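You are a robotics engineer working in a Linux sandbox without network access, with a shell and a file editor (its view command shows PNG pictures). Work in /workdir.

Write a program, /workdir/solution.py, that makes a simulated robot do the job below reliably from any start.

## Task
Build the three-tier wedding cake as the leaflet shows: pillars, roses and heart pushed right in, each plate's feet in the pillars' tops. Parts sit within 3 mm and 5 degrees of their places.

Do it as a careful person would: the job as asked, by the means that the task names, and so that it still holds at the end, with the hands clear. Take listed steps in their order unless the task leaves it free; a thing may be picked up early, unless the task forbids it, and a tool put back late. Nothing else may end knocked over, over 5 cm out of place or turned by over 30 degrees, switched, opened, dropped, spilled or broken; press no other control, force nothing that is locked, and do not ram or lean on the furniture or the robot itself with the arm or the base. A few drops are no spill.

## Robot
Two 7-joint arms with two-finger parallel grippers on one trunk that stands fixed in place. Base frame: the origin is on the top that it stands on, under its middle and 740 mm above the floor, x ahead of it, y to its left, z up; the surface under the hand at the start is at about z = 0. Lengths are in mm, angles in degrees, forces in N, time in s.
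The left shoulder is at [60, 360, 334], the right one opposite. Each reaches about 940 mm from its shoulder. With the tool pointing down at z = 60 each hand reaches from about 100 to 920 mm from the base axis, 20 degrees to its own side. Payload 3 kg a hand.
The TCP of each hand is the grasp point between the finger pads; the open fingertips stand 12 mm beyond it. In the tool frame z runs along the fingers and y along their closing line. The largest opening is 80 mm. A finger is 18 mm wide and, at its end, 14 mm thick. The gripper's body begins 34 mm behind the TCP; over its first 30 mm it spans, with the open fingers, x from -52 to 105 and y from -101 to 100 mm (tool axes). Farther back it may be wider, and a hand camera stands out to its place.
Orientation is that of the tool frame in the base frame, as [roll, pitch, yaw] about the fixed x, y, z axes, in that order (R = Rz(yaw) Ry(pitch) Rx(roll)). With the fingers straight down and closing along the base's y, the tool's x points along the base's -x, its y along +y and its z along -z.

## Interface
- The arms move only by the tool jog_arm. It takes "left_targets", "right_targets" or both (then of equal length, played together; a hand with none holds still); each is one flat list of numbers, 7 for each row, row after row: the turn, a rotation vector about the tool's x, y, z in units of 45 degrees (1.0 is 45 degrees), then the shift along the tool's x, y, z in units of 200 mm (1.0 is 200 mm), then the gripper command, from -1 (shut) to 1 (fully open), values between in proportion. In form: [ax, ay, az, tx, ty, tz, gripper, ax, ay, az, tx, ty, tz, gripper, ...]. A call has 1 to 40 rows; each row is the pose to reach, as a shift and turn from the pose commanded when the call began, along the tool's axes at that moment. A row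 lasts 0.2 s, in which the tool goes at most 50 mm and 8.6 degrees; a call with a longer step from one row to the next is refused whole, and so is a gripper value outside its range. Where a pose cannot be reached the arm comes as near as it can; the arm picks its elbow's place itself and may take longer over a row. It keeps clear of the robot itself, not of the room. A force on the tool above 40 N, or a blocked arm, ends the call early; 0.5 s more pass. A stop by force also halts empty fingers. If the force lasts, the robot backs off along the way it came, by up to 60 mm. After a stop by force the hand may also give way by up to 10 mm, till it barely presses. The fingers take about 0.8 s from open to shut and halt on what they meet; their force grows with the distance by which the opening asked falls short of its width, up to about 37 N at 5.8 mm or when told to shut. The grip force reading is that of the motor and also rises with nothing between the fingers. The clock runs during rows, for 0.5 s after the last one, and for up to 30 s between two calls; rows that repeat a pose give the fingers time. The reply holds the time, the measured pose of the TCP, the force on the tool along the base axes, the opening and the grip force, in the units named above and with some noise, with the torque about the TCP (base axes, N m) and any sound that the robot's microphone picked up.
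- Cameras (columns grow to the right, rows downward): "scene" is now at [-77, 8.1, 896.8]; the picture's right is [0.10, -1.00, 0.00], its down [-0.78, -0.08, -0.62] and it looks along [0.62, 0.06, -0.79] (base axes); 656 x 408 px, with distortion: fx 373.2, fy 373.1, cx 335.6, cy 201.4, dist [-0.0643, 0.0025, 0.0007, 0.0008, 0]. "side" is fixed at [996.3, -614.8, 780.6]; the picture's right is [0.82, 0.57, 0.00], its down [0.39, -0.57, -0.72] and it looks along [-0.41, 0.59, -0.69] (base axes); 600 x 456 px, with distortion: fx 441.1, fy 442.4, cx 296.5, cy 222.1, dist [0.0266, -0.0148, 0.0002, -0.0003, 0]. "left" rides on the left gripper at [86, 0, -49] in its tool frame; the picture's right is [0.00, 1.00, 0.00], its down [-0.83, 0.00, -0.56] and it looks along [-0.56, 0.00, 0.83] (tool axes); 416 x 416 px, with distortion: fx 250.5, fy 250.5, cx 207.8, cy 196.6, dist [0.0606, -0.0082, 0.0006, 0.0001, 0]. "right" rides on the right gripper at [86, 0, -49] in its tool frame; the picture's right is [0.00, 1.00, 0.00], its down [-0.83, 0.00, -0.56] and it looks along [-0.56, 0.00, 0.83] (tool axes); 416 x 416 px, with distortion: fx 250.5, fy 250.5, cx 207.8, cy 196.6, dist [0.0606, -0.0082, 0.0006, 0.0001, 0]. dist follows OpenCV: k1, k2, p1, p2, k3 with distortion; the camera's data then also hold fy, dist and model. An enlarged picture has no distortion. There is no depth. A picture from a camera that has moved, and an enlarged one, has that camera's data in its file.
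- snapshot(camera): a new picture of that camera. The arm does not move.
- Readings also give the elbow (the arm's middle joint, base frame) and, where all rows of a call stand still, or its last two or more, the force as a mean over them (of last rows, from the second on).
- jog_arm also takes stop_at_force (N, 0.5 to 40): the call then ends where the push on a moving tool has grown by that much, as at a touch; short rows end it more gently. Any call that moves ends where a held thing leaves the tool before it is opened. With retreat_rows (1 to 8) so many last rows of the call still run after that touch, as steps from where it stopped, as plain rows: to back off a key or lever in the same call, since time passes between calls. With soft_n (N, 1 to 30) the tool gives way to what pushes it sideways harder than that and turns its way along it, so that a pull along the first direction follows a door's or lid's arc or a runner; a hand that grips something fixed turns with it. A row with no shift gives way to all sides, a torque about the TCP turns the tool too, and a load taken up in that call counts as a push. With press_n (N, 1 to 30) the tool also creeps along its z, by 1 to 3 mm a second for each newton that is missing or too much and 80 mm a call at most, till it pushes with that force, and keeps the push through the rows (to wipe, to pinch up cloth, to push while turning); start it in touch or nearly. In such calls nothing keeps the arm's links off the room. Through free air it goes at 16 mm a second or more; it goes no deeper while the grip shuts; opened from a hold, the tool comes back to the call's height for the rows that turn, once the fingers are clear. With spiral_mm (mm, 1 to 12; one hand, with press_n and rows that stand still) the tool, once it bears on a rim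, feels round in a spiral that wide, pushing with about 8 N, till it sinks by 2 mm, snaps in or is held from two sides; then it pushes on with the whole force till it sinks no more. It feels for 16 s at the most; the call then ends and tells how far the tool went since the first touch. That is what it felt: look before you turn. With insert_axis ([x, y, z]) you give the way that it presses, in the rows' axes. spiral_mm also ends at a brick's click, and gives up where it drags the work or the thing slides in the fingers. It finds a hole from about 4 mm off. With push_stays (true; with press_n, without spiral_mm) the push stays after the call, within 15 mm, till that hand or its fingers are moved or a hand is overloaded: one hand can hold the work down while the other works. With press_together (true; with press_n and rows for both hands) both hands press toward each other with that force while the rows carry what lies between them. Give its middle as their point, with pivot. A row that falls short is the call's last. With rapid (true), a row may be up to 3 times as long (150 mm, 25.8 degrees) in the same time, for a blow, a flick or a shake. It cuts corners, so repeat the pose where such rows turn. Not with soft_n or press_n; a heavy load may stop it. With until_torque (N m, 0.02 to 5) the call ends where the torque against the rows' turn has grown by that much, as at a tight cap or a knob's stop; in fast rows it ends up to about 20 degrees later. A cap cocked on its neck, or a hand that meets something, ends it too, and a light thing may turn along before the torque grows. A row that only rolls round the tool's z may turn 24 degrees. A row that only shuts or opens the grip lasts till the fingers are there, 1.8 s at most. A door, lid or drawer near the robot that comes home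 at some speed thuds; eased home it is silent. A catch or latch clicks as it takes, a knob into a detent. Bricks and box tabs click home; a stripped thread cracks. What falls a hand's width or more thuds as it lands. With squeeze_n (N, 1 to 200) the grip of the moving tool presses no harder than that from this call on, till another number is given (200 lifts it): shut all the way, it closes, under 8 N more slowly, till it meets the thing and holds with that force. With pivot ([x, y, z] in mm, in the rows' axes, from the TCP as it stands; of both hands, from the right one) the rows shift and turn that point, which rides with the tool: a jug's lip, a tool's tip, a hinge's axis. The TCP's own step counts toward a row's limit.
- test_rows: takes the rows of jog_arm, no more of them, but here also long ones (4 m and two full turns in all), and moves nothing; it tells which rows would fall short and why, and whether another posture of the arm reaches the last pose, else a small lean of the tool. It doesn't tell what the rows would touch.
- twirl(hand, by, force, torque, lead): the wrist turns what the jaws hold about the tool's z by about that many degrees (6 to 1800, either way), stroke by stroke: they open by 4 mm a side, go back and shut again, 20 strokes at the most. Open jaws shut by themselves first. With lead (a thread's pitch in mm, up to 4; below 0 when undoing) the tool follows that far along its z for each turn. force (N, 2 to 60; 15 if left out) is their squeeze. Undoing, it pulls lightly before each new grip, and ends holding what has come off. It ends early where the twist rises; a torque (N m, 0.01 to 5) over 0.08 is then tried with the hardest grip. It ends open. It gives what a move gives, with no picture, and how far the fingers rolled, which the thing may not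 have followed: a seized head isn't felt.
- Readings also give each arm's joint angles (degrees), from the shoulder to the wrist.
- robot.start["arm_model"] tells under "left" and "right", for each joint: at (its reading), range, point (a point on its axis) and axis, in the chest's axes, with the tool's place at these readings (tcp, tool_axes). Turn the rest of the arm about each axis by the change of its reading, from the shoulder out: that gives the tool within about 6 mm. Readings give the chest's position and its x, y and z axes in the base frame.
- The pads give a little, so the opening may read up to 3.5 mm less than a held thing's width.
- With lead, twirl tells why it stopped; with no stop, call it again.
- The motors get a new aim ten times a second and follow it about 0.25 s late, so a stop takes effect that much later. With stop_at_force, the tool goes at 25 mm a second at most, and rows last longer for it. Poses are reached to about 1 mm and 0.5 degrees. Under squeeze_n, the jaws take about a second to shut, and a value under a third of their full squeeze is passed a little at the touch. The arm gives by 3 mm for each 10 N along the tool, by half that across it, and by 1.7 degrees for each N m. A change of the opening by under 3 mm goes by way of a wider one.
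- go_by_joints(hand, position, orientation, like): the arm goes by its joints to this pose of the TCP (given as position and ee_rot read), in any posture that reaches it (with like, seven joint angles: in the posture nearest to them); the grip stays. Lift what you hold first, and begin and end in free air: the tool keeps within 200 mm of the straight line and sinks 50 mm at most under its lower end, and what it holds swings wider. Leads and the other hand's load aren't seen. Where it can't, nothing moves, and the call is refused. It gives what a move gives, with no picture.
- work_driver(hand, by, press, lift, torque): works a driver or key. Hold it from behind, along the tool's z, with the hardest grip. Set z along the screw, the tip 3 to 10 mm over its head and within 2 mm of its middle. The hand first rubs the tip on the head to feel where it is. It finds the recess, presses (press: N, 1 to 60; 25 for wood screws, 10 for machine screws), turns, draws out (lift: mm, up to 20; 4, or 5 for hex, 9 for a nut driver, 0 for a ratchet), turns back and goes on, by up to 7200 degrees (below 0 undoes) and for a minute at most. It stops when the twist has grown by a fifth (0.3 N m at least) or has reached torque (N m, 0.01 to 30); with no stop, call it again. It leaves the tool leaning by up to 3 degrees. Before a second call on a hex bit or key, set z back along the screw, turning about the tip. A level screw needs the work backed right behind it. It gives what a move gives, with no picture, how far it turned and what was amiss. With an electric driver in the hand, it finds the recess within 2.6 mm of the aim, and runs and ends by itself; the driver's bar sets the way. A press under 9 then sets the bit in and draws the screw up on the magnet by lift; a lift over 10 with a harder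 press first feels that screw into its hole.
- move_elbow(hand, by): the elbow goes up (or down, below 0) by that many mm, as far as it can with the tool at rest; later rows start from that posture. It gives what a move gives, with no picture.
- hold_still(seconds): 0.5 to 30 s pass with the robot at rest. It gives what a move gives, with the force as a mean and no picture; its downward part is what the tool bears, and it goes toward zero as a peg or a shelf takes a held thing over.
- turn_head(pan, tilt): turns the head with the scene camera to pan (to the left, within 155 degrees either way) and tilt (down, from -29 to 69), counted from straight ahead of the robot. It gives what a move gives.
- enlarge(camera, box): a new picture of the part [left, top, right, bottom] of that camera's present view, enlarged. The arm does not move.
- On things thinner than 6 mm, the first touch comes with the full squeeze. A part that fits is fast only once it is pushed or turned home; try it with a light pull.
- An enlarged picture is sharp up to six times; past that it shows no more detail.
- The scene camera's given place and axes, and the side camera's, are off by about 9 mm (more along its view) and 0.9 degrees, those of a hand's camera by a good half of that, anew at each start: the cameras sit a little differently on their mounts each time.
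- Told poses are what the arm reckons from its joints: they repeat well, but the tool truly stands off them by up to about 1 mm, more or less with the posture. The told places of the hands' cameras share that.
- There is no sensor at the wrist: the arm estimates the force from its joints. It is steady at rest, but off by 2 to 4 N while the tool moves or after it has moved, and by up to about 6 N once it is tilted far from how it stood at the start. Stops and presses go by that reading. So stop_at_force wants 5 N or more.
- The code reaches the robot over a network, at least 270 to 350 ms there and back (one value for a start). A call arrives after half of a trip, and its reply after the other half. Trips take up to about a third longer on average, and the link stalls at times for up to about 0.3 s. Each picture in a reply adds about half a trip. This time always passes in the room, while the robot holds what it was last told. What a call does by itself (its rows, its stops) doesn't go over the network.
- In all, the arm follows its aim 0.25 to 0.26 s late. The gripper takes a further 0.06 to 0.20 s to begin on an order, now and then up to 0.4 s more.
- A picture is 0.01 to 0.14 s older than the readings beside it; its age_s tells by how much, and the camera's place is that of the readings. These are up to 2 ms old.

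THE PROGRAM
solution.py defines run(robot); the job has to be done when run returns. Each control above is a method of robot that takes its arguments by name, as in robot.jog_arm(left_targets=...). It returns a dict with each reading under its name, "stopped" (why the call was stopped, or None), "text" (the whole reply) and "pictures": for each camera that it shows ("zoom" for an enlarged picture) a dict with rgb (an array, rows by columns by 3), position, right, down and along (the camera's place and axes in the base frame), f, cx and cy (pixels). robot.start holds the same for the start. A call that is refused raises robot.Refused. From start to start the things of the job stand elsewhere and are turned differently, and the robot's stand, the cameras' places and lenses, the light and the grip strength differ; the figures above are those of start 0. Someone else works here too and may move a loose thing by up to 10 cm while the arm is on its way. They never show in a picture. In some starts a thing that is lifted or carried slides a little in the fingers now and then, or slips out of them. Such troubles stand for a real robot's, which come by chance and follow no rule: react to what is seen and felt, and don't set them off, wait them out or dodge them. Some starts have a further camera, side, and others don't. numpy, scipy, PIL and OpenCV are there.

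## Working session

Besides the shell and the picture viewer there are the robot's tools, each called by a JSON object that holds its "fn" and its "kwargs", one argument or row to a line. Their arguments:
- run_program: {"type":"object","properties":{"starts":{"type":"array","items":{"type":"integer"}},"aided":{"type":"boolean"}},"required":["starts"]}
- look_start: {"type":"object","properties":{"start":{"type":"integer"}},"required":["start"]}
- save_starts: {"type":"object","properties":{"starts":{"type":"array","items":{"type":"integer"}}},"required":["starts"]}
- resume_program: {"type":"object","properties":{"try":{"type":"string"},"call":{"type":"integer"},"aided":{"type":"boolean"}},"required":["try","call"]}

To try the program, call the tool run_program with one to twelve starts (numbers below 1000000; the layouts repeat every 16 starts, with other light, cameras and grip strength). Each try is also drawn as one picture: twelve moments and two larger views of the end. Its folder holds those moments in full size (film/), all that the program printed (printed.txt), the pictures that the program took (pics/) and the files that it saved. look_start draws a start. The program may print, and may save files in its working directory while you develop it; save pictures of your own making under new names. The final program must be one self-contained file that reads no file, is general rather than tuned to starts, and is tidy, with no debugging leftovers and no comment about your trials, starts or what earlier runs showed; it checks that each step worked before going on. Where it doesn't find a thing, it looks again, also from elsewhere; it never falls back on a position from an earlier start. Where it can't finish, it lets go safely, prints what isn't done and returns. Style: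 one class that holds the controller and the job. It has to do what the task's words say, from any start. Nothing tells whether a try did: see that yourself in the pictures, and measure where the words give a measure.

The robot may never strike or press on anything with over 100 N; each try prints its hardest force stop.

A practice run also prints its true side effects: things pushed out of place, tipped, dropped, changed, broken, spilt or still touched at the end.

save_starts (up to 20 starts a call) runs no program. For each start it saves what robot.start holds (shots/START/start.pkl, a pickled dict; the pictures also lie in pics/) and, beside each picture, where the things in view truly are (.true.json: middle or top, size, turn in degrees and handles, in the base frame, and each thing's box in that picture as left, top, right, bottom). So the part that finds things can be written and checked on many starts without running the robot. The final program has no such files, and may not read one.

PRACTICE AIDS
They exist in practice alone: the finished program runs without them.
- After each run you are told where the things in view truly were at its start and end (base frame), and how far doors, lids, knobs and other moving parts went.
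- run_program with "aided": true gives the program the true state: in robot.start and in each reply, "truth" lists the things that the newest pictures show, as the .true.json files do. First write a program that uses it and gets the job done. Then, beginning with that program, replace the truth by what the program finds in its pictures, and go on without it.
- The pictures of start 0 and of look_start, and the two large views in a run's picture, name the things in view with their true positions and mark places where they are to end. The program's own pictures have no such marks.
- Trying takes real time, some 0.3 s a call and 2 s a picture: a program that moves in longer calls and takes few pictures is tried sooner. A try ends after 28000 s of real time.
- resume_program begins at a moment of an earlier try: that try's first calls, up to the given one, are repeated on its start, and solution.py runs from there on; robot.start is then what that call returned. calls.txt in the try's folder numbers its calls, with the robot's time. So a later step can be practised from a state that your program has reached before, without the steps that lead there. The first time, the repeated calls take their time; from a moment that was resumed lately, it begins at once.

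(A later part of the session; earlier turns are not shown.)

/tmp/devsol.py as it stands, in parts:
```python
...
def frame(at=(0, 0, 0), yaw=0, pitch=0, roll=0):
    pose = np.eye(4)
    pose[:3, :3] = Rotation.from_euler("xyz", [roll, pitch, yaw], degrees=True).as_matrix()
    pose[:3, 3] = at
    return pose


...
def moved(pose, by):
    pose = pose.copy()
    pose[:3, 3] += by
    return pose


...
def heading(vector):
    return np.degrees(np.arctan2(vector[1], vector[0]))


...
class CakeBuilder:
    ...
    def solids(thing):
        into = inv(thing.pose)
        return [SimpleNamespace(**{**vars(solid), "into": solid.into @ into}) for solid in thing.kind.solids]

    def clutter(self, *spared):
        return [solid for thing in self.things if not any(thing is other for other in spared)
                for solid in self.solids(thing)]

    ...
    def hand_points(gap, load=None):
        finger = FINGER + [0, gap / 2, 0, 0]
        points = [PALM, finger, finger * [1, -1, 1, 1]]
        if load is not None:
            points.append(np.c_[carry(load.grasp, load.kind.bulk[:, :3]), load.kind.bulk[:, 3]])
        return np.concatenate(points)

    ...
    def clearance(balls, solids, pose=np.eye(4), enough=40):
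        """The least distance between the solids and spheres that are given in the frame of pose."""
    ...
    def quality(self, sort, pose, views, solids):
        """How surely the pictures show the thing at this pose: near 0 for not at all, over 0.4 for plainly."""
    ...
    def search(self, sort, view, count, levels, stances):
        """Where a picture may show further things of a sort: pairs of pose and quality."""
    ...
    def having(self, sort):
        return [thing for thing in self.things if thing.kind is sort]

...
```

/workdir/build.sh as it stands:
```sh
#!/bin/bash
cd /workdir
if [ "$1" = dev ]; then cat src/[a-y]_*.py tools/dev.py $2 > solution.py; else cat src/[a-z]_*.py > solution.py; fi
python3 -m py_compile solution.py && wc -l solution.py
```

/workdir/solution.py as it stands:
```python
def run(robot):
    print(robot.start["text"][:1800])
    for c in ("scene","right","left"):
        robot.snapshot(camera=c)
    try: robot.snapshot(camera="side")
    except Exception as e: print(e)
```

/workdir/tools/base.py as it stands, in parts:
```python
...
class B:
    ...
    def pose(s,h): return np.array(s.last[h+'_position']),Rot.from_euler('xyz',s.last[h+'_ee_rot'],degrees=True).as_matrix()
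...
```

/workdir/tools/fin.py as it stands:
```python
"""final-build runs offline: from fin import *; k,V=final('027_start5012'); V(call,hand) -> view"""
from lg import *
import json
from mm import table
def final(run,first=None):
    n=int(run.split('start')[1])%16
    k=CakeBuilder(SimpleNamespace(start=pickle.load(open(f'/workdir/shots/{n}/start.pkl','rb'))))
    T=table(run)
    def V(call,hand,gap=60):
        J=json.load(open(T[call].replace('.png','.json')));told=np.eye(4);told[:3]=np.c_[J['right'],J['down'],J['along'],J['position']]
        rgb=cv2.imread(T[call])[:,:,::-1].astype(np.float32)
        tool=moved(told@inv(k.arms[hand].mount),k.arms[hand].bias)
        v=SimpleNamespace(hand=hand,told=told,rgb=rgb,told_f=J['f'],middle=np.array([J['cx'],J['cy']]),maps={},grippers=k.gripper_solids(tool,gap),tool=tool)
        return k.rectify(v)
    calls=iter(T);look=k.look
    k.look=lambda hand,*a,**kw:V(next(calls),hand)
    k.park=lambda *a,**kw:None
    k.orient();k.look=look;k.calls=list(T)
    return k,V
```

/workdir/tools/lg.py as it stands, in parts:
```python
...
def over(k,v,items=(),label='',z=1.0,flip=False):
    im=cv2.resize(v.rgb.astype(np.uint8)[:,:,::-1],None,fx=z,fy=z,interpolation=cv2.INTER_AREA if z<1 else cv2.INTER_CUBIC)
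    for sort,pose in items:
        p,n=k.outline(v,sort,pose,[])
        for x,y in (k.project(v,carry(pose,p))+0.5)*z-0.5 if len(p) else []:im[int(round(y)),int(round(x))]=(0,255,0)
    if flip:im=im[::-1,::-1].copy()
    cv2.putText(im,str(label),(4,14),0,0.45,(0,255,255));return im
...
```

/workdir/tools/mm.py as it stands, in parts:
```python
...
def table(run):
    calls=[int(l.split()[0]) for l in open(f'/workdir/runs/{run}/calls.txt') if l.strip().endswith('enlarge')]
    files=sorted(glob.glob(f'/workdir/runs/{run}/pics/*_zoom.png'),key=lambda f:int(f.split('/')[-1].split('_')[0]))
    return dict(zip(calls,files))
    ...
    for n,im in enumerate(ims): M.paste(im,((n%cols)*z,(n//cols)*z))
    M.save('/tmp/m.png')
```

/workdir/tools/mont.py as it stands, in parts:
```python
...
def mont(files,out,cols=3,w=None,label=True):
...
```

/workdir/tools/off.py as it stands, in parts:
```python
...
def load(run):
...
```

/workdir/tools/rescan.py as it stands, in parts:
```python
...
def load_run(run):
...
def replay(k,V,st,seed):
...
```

{"fn": "resume_program", "kwargs": {
  "try": "054_start400015",
  "call": 91
}}

```text
start 400015: the program ran to its end; ended at 186 s after 4 calls; force stops 1, the hardest at 40 N; side effects: wc rose is still touched; wc leaflet is still touched; picture: runs/055_start400015/film.png
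truly, at the start (base frame, mm): middle cake tier middle [591.0, 292.0, 62.0], turned 93.0 degrees; top cake tier middle [545.0, -185.0, 57.0], turned 76.0 degrees; heart topper middle [794.0, 409.0, 60.0], turned 93.0 degrees; tall white pillar middle [706.0, -306.0, 56.0], turned 106.0 degrees; short gold pillar middle [750.0, -407.0, 13.0], turned -6.0 degrees; sugar rose middle [803.0, 217.0, 47.0], turned 93.0 degrees; tall white pillar middle [689.0, -245.0, 56.0], turned 106.0 degrees; short gold pillar middle [747.0, -229.0, 53.0], turned 106.0 degrees; sugar rose middle [800.0, 281.0, 47.0], turned 93.0 degrees; tall white pillar middle [672.0, -185.0, 56.0], turned 106.0 degrees; short gold pillar middle [729.0, -168.0, 53.0], turned 106.0 degrees; sugar rose middle [797.0, 345.0, 47.0], turned 93.0 degrees; bottom cake tier middle [615.0, 50.0, 44.0], turned 90.0 degrees; pillar block middle [718.0, -237.0, 22.0], turned 106.0 degrees; narrow wooden riser middle [545.0, -185.0, 18.0], turned 76.0 degrees; wedding cake leaflet middle [312.0, -283.0, 133.0], turned 78.0 degrees
truly, at the end (base frame, mm): middle cake tier middle [591.0, 292.0, 62.0], turned 93.0 degrees; top cake tier middle [545.0, -185.0, 57.0], turned 76.0 degrees; heart topper middle [794.0, 408.0, 60.0], turned 93.0 degrees; tall white pillar middle [706.0, -306.0, 56.0], turned 106.0 degrees; short gold pillar middle [750.0, -407.0, 13.0], turned -6.0 degrees; sugar rose middle [802.0, 217.0, 94.0], turned 93.0 degrees; tall white pillar middle [689.0, -245.0, 56.0], turned 106.0 degrees; short gold pillar middle [747.0, -229.0, 53.0], turned 106.0 degrees; sugar rose middle [800.0, 281.0, 47.0], turned 93.0 degrees; tall white pillar middle [672.0, -185.0, 56.0], turned 106.0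 degrees; short gold pillar middle [729.0, -168.0, 53.0], turned 106.0 degrees; sugar rose middle [694.0, 50.0, 91.0], turned 78.0 degrees; flower block middle [798.0, 313.0, 22.0], turned 93.0 degrees; wide wooden riser middle [591.0, 292.0, 18.0], turned 93.0 degrees; bottom cake tier middle [615.0, 50.0, 44.0], turned 90.0 degrees; wedding cake leaflet middle [312.0, -284.0, 133.0], turned 78.0 degrees
time_s: 183.5
left_position: [802.9, 215.3, 115.6]
left_ee_rot: [179.7, -0.3, 120.0]
left_wrist_force: [-2.5, -0.4, 0.1]
left_moment: [0.02, -0.15, -0.09]
left_finger_gap: 31.7
left_finger_force: 10.9
left_joint angles: [12.6, 52.6, -2.2, 70.2, 1.6, 57.2, -49.6]
left_elbow: [355.0, 298.0, 461.1]
right_position: [290.5, -22.2, 272.1]
right_ee_rot: [-180.0, 35.6, -179.6]
right_wrist_force: [-3.0, -0.6, 3.6]
right_moment: [-0.15, -0.17, 0.08]
right_finger_gap: 80.1
right_finger_force: 0.1
right_joint angles: [42.4, -26.3, 21.0, 159.3, -40.9, 34.8, 94.3]
right_elbow: [-12.0, -386.0, 650.9]
right joints allow a turn about the tool's z of: [90.0, -320.0]
chest position: [-0.1, 0.3, 334.0]
chest axes: [[1.0, 0.0, 0.0], [0.0, 1.0, 0.0], [0.0, 0.0, 1.0]]
head pan, tilt: [4.1, 51.6]
stops so far: 1, the hardest at 40 N
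stopped in row 3 (right hand): the force on the tool passed its limit at 40 N (the readings are from after the stop); the commanded pose is now the measured one
```

```bash
cd /workdir && ./build.sh && cat > /tmp/lf4.py <<'E'
from rescan import *
run='054_start400015'
k,V,st=load_run(run);print(st)
for seed in range(4):
    replay(k,V,st,seed)
    print([(t.pose[:3,3].round().tolist(),round(heading(t.pose[:3,0]),1)) for t in k.having(LEAFLET)])
k.things=k.things[:1];ims=[]
true=frame((312,-283,0),-12)
for hand,c,close in st[::2]:
    v=V(c,hand,80)
    hits=sorted(k.search(LEAFLET,v,1,(0,),LEAFLET.stances),key=lambda h:-h[1])
    print('  ',c,[(p[:2,3].round().tolist(),round(heading(p[:3,0])),round(q,2)) for p,q in hits[:5]],k.quality(LEAFLET,true,[v],k.clutter()))
    ims.append(over(k,v,[(LEAFLET,hits[0][0])],c,1.5));ims.append(over(k,v,[(LEAFLET,true)],'true',1.5))
mont(ims,'/tmp/m.png',2)
E
PYTHONPATH=$PYTHONPATH:tools python3 /tmp/lf4.py
```

```text
1821 solution.py
[('right', 31, [33, 34, 35, 36, 37, 38, 39]), ('left', 41, [42, 43, 44, 45, 46, 47]), ('right', 49, [50])]
[([312.0, -283.0, 0.0], np.float64(-12.4))]
[([311.0, -282.0, -0.0], np.float64(-12.2))]
[([312.0, -283.0, -0.0], np.float64(-12.4))]
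[([311.0, -282.0, 0.0], np.float64(-12.2))]
   31 [([318.0, -253.0], -12, 0.13), ([391.0, -170.0], -39, 0.03), ([389.0, -220.0], -62, 0.02), ([905.0, -209.0], -40, 0.02), ([406.0, -268.0], -44, 0.01)] 0.38792250152565094
   49 [([312.0, -283.0], -12, 0.44), ([309.0, -280.0], -9, 0.35), ([312.0, -277.0], -8, 0.28), ([226.0, -197.0], -10, 0.09), ([302.0, -260.0], -5, 0.09)] 0.4352692856096777
```

View /tmp/m.png

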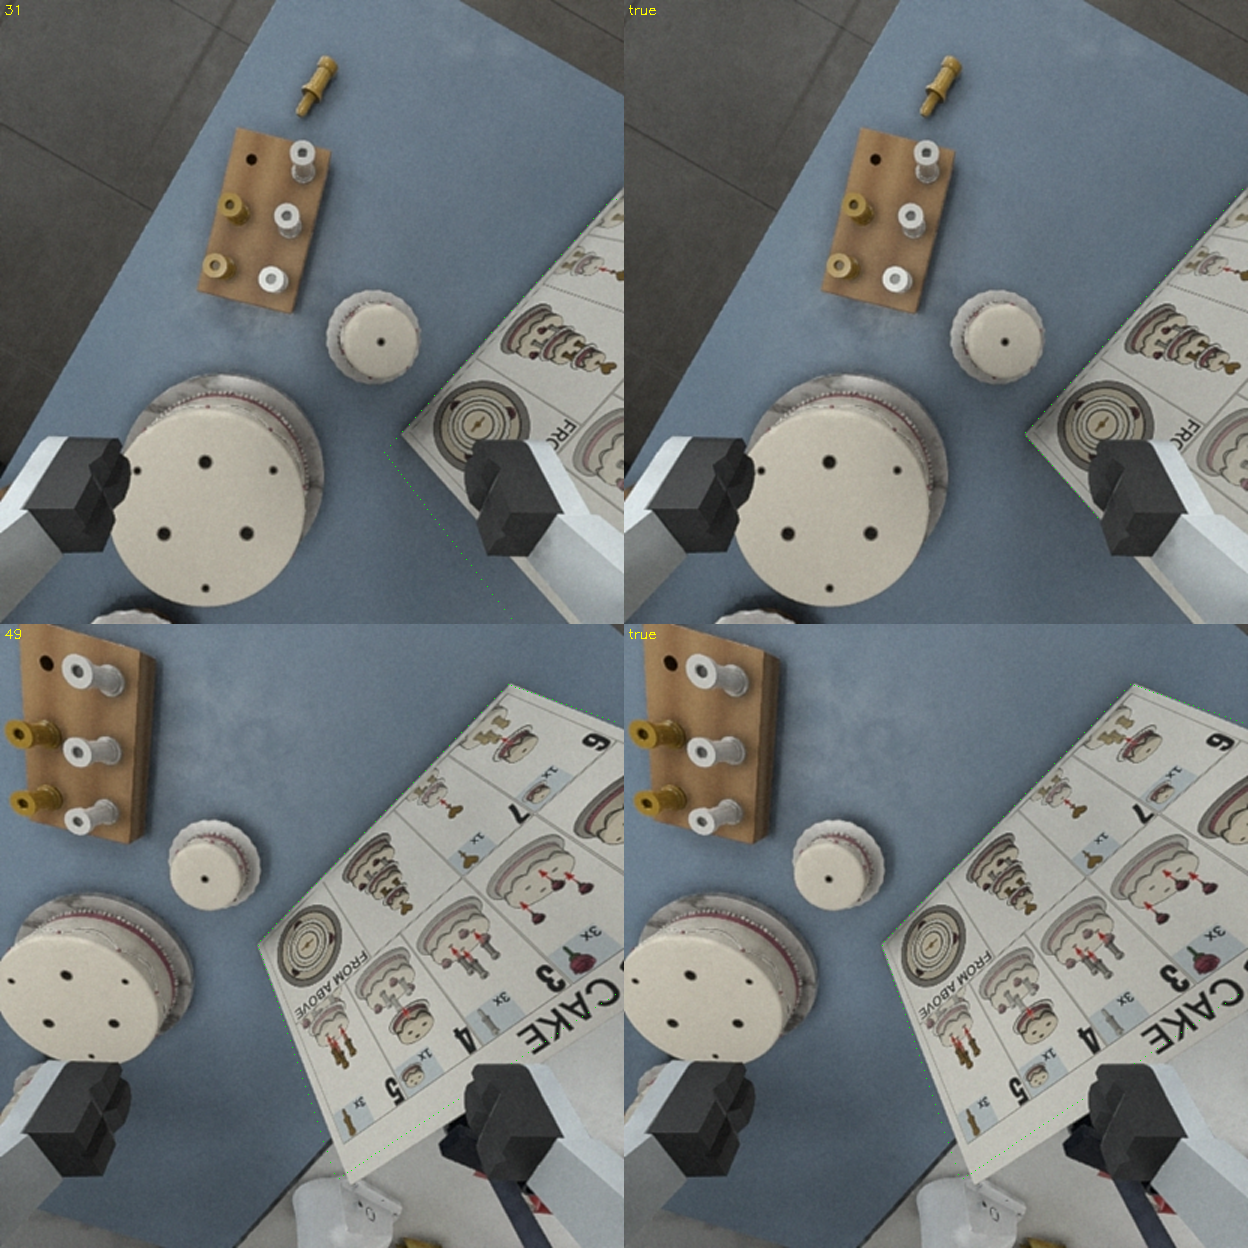

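```bash
cd /workdir && ls runs/055_start400015/pics runs/055_start400015/film && python3 - <<'E'
from PIL import Image
import glob
fs=sorted(glob.glob('/workdir/runs/055_start400015/pics/*.png'))
print(fs)
ims=[Image.open(f).convert('RGB') for f in fs[-4:]]
ims=[im.resize((int(im.width*700/im.height),700)) for im in ims]
M=Image.new('RGB',(2000,1400))
x=y=0
for im in ims:
    if x+im.width>2000:x=0;y+=700
    M.paste(im,(x,y));x+=im.width
M.save('/tmp/m.png')
E
```

```text
runs/055_start400015/film:
00_0s.png
01_19s.png
02_42s.png
03_58s.png
04_71s.png
05_82s.png
06_104s.png
07_117s.png
08_132s.png
09_151s.png
10_182s.png
11_186s.png

runs/055_start400015/pics:
116_scene.json
116_scene.png
117_right.json
117_right.png
118_left.json
118_left.png
119_side.json
119_side.png
['/workdir/runs/055_start400015/pics/116_scene.png', '/workdir/runs/055_start400015/pics/117_right.png', '/workdir/runs/055_start400015/pics/118_left.png', '/workdir/runs/055_start400015/pics/119_side.png']
```

View /tmp/m.png

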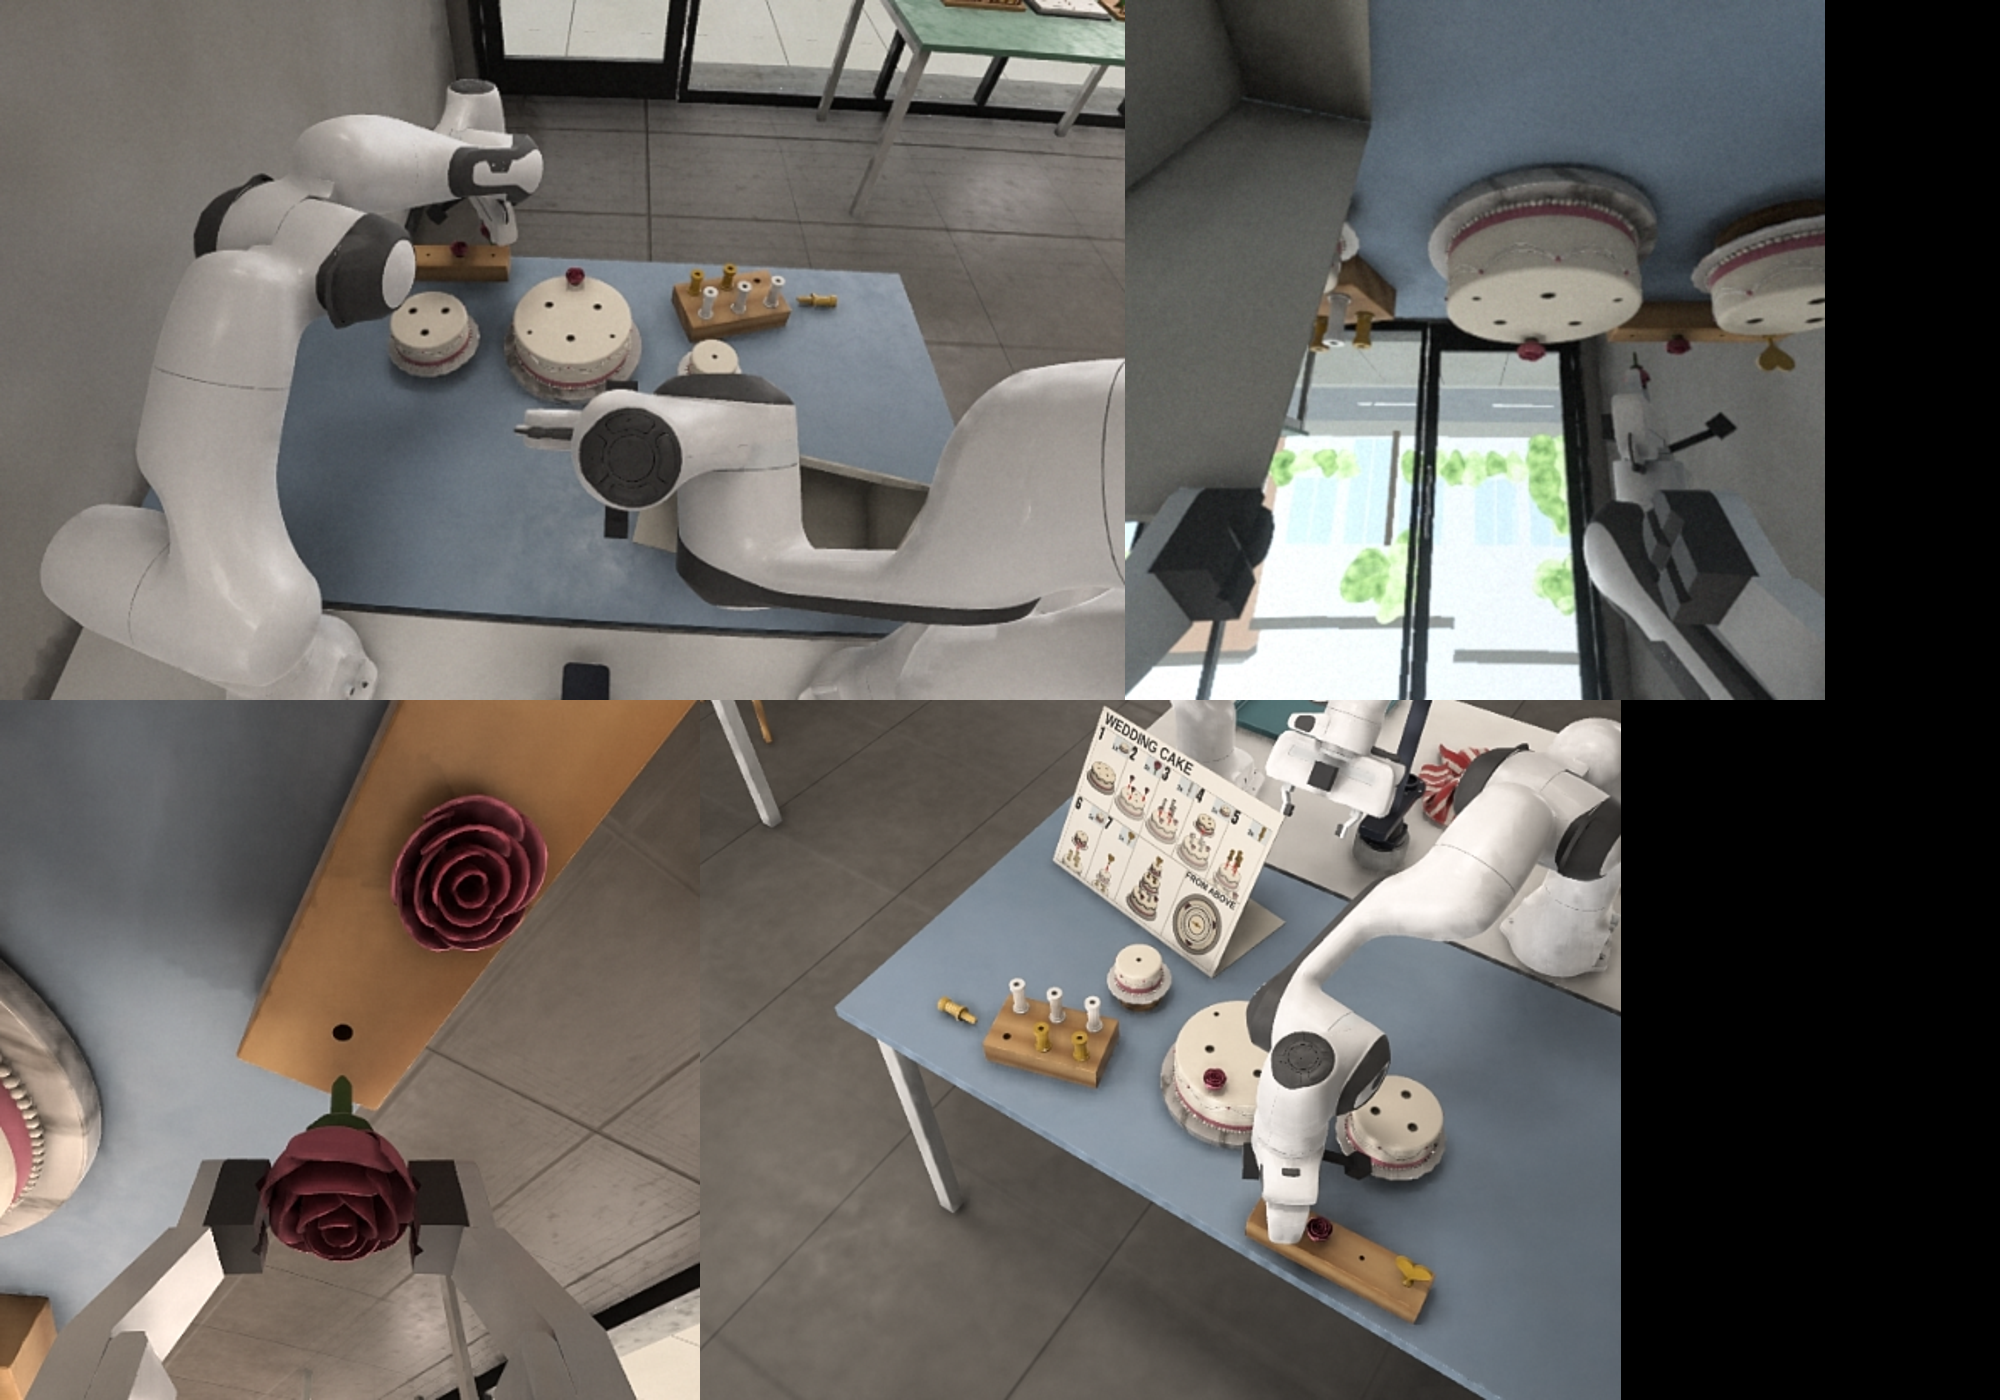

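```bash
cd /workdir && cat > /tmp/tun.py <<'E'
from rescan import *
k,V=final('054_start400015')
lf=k.add(LEAFLET,frame((312,-283,0),-12.3))
hit=frame(np.array([290.5,-22.2,272.1])+k.arms['right'].bias,-179.6,35.6,-180)
pts=k.hand_points(80)
for dz in range(60,-75,-5):print(int(hit[2,3]+dz),round(float(k.clearance(pts,k.solids(lf),moved(hit,dz*UP))),1),end=' | ')
print()
T=table('054_start400015')
for c in 97,98,69,70:print(c,json.load(open(T[c].replace('.png','.json')))['position'])
cam=(hit@k.arms['right'].mount)[:3,3];print('camera at contact',cam.round(), 'goal camera z for slant 62, 400 mm:',88+400*np.cos(np.radians(62)),'70:',88+400*np.cos(np.radians(70)))
E
PYTHONPATH=$PYTHONPATH:tools python3 /tmp/tun.py; grep -nE "CRADLE" -A42 runs/039_start9065/trace.txt | head -90 | cut -c1-190
```

```text
333 40.0 | 328 40.0 | 323 40.0 | 318 40.0 | 313 40.0 | 308 37.4 | 303 33.4 | 298 29.3 | 293 25.4 | 288 21.2 | 283 17.4 | 278 14.3 | 273 12.3 | 268 12.1 | 263 13.7 | 258 16.0 | 253 18.2 | 248 20.4 | 243 22.7 | 238 20.3 | 233 18.0 | 228 16.7 | 223 16.7 | 218 17.9 | 213 20.0 | 208 20.2 | 203 15.5 | 
97 [650.5, 22.9, 205.1]
98 [729.7, -275.7, 245.3]
69 [671.4, 131.3, 207.0]
70 [442.5, -209.0, 279.0]
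camera at contact [192. -23. 263.] goal camera z for slant 62, 400 mm: 275.78862511435636 70: 224.80805733026753
332:347/475 #191 CRADLE [(27, 0, 46, 12), (27, 0, -133, 12)]
333-347/475 #191  park right
334-355/482 #192   . jog l 5 [519.1 468.9 189.5] t152.9 y46.6 lag [0.63 0.31] F [-1.2  0.7  2.5] gap 59.80 0.00 
335-356/484 #193   . jog l 3 [519.3 468.8 124.7] t153.0 y46.7 lag [0.25 0.27] F [-1.7  1.1  0.5] gap 59.80 0.00 
336-364/493 #194   . jog r 34 [393.2 335.1 190. ] t153.0 y-133.2 lag [0.89 0.23] F [-0.2  1.5 -1.1] gap 59.60 0.20 
337-366/495 #195   . go_ r 0 [394.4 335.  190.2] t153.0 y-133.5 lag [0.39 0.31] F [ 0.4  2.1 -0.3] gap 59.60 0.00 
338-368/496 #196   . jog r 3 [394.4 335.6 125. ] t153.0 y-133.5 lag [0.72 0.32] F [0.6 2.5 0. ] gap 59.60 0.20 
339-368/497 #197   photo 82 left ['build', 'persist', 'mount_middle']
340-368/498 #198   photo 83 right ['build', 'persist', 'mount_middle']
341-368/498 #198  fit 61 refit middle tier [82, 83] q 0.51 [456.9 401.9  95. ] t0.0 y172.8 d [0.2 0.1 0. ] a0.0
342-370/500 #199   . jog l 3 [519.5 468.5  64.1] t153.0 y46.6 lag [0.71 0.29] F [-1.8  0.8  1.9] gap 59.80 0.10 
343-370/500 #199   . jog r 3 [394.  335.1  64.5] t153.0 y-133.5 lag [0.32 0.32] F [ 0.7  2.3 -0.1] gap 59.60 0.10 
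344-373/502 #200   . jog l 8 [518.9 468.7  34.5] t153.0 y46.7 lag [0.53 0.27] F [-1.6  1.8  1.3] gap 59.80 0.20 
345-373/502 #200   . jog r 8 [394.2 334.9  35. ] t153.0 y-133.4 lag [0.26 0.22] F [ 0.6  1.3 -0.5] gap 59.60 0.00 
346-375/504 #201   . jog l 5 [512.9 462.3  34.7] t153.0 y46.7 lag [0.41 0.27] F [0.2 3.1 1.1] gap 59.80 0.20 
347-375/504 #201   . jog r 5 [400.1 341.5  35. ] t152.8 y-133.4 lag [0.26 0.3 ] F [0.1 1.6 0.9] gap 59.60 0.10 
348-378/510 #202   . jog l 14 [511.3 460.8  35.3] t153.2 y46.9 lag [2.93 0.38] F [4.1 7.6 1.1] gap 60.10 0.50 
349-378/510 #202   . jog r 14 [402.1 344.3  34.6] t152.8 y-133.4 lag [1.81 0.3 ] F [-4.4 -3.4  0.8] gap 59.80 0.70 
350-384/519 #203   . jog l 22 [509.7 458.9  36. ] t153.2 y47.1 lag [4.54 0.43] F [ 6.   9.  -0.1] gap 60.30 0.50 
351-384/519 #203   . jog r 22 [404.7 346.   34.2] t152.8 y-133.8 lag [2.78 0.64] F [-5.6 -5.7 -0.4] gap 59.80 0.70 
352-388/526 #204   . jog l 18 [507.4 456.2  43.4] t153.2 y46.8 lag [0.93 0.35] F [ 0.8  4.  -0.8] gap 60.10 0.70 
353-388/526 #204   . jog r 18 [405.5 347.4  42.5] t153.1 y-133.4 lag [1.73 0.24] F [-2.  -0.3 -1.8] gap 59.80 0.40 
354-388/527 #205   photo 84 left ['mount_middle', 'sags', 'sag']
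355-388/527 #205  sag left 7.0/7.5/7.2 [([459.0, 405.0, 66.0], 2)]
356-388/528 #206   photo 85 right ['mount_middle', 'sags', 'sag']
357-388/528 #206  sag right 3.0/2.8/2.5 [([459.0, 405.0, 66.0], 2)]
358-397/540 #207   . jog l 38 [512.4 461.6  44.1] t153.0 y46.7 lag [0.93 0.27] F [-1.8  1.9  2.6] gap 59.80 0.40 
359-397/540 #207   . jog r 38 [400.5 342.1  44.1] t153.0 y-133.4 lag [0.68 0.22] F [-0.2  2.4 -1.5] gap 59.60 0.10 
360-399/544 #208   . jog l 6 [518.7 469.1  43.5] t153.0 y46.7 lag [0.87 0.27] F [-1.2  0.4  1.6] gap 59.80 0.00 
361-399/544 #208   . jog r 6 [394.4 335.3  43.6] t153.0 y-133.4 lag [0.48 0.22] F [-0.2  1.8 -1.2] gap 59.60 0.10 
362-401/546 #209   . jog l 6 [518.6 468.8 133.7] t153.0 y46.7 lag [0.77 0.27] F [-1.1  1.   1.4] gap 59.80 0.00 
363-401/546 #209   . jog r 6 [394.6 335.1 134.2] t153.0 y-133.5 lag [0.67 0.32] F [0.8 3.  0.3] gap 59.60 0.00 
364-401/546 #209 SETBACK the middle tier did not come up between the hands
365-401/546 #209 RECOVER
366-411/556 #210   . jog r 40 [ 514.2 -418.2  441.2] t177.9 y-153.7 lag [0.48 0.22] F [-0.1 -0.5  0.6] gap 59.60 0.00 
367-418/562 #211   . jog r 30 [471.4 307.1 245. ] t169.3 y-79.9 lag [0.8  0.08] F [ 0.1  1.4 -0.7] gap 59.60 0.10 
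368-420/563 #212   . go_ r 0 [470.9 307.1 244.4] t169.6 y-79.9 lag [0.49 0.37] F [-1.   1.1 -1.8] gap 59.60 0.10 
369-420/565 #213   photo 86 right ['locate', 'look_twice', 'look']
370-420/565 #213  park right
371-429/572 #214   . jog r 36 [ 339.3 -529.9  419.7] t180.0 y-179.9 lag [0.75 0.1 ] F [-0.3  1.5 -0.6] gap 59.60 0.00 
372-430/573 #215   . go_ r 0 [ 339.8 -530.1  420. ] t180.0 y-179.8 lag [0.22 0.2 ] F [-0.4  1.  -0.6] gap 59.60 0.00 
373-433/575 #216   . jog l 9 [476.  455.1 257.8] t179.6 y70.0 lag [1.18 0.19] F [-0.1 -1.  -0.5] gap 59.80 0.00 
374-433/576 #217   photo 87 left ['locate', 'look_twice', 'look']
--
381:433/579 #217 CRADLE [(30, 0, 52, 12), (30, 0, -127, 12)]
382-433/579 #217  park right
383-438/582 #218   . jog l 6 [508.6 477.1 190. ] t149.9 y52.2 lag [0.98 0.1 ] F [-1.2  1.4  1.4] gap 59.80 0.10 
384-439/583 #219   . jog l 3 [509.3 477.7 124.3] t149.9 y52.3 lag [0.39 0.16] F [-0.9  0.7  0.5] gap 59.80 0.20 
385-447/589 #220   . jog r 35 [397.1 333.2 189.4] t150.0 y-128.0 lag [0.69 0.15] F [ 0.   1.9 -0.1] gap 59.60 0.00 
386-449/592 #221   . go_ r 0 [397.2 333.  189.8] t150.0 y-128.0 lag [0.31 0.15] F [ 1.1  2.4 -1.6] gap 59.60 0.00 
387-451/593 #222   . jog r 3 [397.9 333.1 124.1] t150.0 y-128.0 lag [0.52 0.17] F [ 1.3  2.  -0.4] gap 59.60 0.00 
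388-451/594 #223   photo 88 left ['build', 'persist', 'mount_middle']
389-451/595 #224   photo 89 right ['build', 'persist', 'mount_middle']
390-451/595 #224  fit 63 refit middle tier [88, 89] q 0.54 [453.9 405.4  95. ] t0.0 y166.2 d [0.4 0.2 0. ] a0.0
391-453/597 #225   . jog l 3 [509.2 477.5  63.6] t149.9 y52.3 lag [0.83 0.16] F [-1.   1.2  0.4] gap 59.80 0.00 
392-453/597 #225   . jog r 3 [397.7 333.4  64.9] t150.0 y-127.9 lag [0.7  0.07] F [ 0.3  2.2 -2.2] gap 59.60 0.10 
393-456/598 #226   . jog l 8 [509.2 477.2  34.8] t150.0 y52.3 lag [0.6  0.13] F [-1.3  1.4  1.3] gap 59.80 0.10 
394-456/598 #226   . jog r 8 [397.6 332.8  34. ] t150.0 y-127.9 lag [0.46 0.07] F [ 0.7  2.8 -1. ] gap 59.60 0.00 
395-457/600 #227   . jog l 4 [503.4 470.2  33.8] t150.0 y52.3 lag [0.83 0.13] F [-0.9  2.4  1.3] gap 59.80 0.40 
396-457/600 #227   . jog r 4 [403.  340.   34.4] t150.0 y-127.9 lag [0.17 0.07] F [ 1.   3.1 -1.1] gap 59.60 0.00 
397-461/606 #228   . jog l 15 [500.9 467.9  33.9] t150.1 y52.3 lag [2.02 0.16] F [1.5 4.8 1.2] gap 60.10 0.50 
398-461/606 #228   . jog r 15 [405.3 343.3  33.6] t150.1 y-128.0 lag [1.76 0.2 ] F [-1.3 -0.2 -0.7] gap 59.80 0.10 
399-467/614 #229   . jog l 24 [498.7 465.   34.4] t150.2 y52.4 lag [2.73 0.3 ] F [ 1.4  6.1 -0.3] gap 60.10 0.60 
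400-467/614 #229   . jog r 24 [408.3 346.5  33.8] t150.1 y-128.0 lag [1.84 0.2 ] F [-3.2 -2.5 -1.1] gap 59.80 0.30 
401-471/620 #230   . jog l 18 [498.1 463.3  42.7] t150.0 y52.3 lag [1.14 0.12] F [ 1.1  4.5 -1.6] gap 60.10 0.10 
402-471/620 #230   . jog r 18 [408.9 347.2  42. ] t150.2 y-128.0 lag [1.61 0.31] F [-1.3 -0.9 -1.9] gap 59.60 0.10 
403-471/622 #231   photo 90 left ['mount_middle', 'sags', 'sag']
404-471/622 #231  sag left 2.0/2.2/2.2 [([453.0, 405.0, 69.0], 0)]
405-471/624 #232   photo 91 right ['mount_middle', 'sags', 'sag']
406-471/624 #232  sag right 1.8/1.5/1.2 [([453.0, 405.0, 69.0], 0)]
407-481/637 #233   . jog l 40 [642.2 222.4 170.8] t150.0 y65.6 lag [2.23 0.25] F [-0.9  7.1  0. ] gap 60.10 0.30 
408-481/637 #233   . jog r 40 [583.   86.5 171.4] t150.2 y-114.6 lag [1.76 0.4 ] F [-1.8 -2.2 -1.3] gap 59.60 0.20 
409-482/640 #234   . jog l 3 [644.7 217.2 171.3] t150.1 y66.0 lag [1.47 0.24] F [-0.2  4.8 -0.8] gap 60.10 0.70 
410-482/640 #234   . jog r 3 [586.   81.8 170.7] t150.2 y-114.3 lag [1.78 0.36] F [-1.1 -0.9 -1.3] gap 59.80 0.30 
411-482/642 #235   photo 92 left ['mount_middle', 'sags', 'sag']
412-482/642 #235  sag left 1.2/1.5/1.5 [([615.0, 150.0, 198.0], 0)]
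413-482/643 #236   photo 93 right ['mount_middle', 'sags', 'sag']
414-482/643 #236  sag right 0.8/0.8/0.5 [([615.0, 150.0, 198.0], 0)]
415-486/649 #237   . jog l 11 [644.4 217.  154.8] t150.0 y66.0 lag [1.43 0.22] F [-0.1  4.   0.1] gap 60.10 0.50 
416-486/649 #237   . jog r 11 [586.2  82.1 154.9] t150.2 y-114.3 lag [1.45 0.36] F [-1.5  0.5 -0.8] gap 59.80 0.50 
417-495/662 #238   . jog l 40 [648.2 225.1 154.6] t150.0 y65.9 lag [1.   0.29] F [-1.1  1.8 -0.2] gap 59.80 0.10 
418-495/662 #238   . jog r 40 [581.7  75.3 154.8] t150.2 y-114.2 lag [0.98 0.29] F [-0.1  2.5 -1. ] gap 59.60 0.30 
419-496/664 #239   . jog l 2 [648.3 225.1 154.7] t150.0 y65.9 lag [0.87 0.29] F [-0.5  1.9 -0.9] gap 59.80 0.20 
420-496/664 #239   . jog r 2 [581.8  74.1 155.6] t150.2 y-114.2 lag [0.35 0.29] F [-0.4  2.5 -1.3] gap 59.60 0.90 
421-498/669 #240   . jog l 6 [651.9 233.  155. ] t150.0 y65.9 lag [0.68 0.29] F [-0.9  1.2  0.7] gap 59.80 0.00 
422-498/669 #240   . jog r 6 [578.4  66.1 155.9] t150.2 y-114.2 lag [0.58 0.29] F [1.3 3.  0.1] gap 59.60 0.00 
423-498/670 #241   photo 94 left ['mount_middle', 'sags', 'sag']
```

```bash
cd /workdir && ls && cmp solution.py keep/final_v5.py && echo same && diff -r src keep/src_v5 && echo srcsame && wc -l src/* && grep -n "LEAFLET\|BOARD" -r src
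```

```text
__pycache__
build.sh
keep
pics
runs
shots
solution.py
src
start0
tools
same
srcsame
   139 src/a_head.py
   137 src/b_kinds.py
   333 src/c_motion.py
   169 src/d_look.py
   198 src/e_fit.py
   190 src/f_find.py
   337 src/g_pegs.py
   255 src/h_tiers.py
    59 src/i_job.py
     4 src/z_run.py
  1821 total
src/b_kinds.py:122:BOARD = frame((30, 0, 133), 0, -26.5), (1.5, 210, 148.5)
src/b_kinds.py:123:LEAFLET = kind("leaflet", "pale", [slab(*BOARD)], [box(*BOARD), box(frame((-55, 0, 100)), (45, 160, 100))],
src/b_kinds.py:125:KINDS = BOTTOM, MIDDLE, LEAFLET, TOP, PILLAR_BLOCK, FLOWER_BLOCK, ROSE, SHORT, HEART, TALL
src/c_motion.py:198:        return [TABLE, WALL] + self.fixtures + self.clutter(*spared) + ([] if self.having(LEAFLET) else [NEAR_SIDE])
src/f_find.py:142:        self.given_up = [sort for sort in (LEAFLET, PILLAR_BLOCK, FLOWER_BLOCK) if self.missing(sort)]
```

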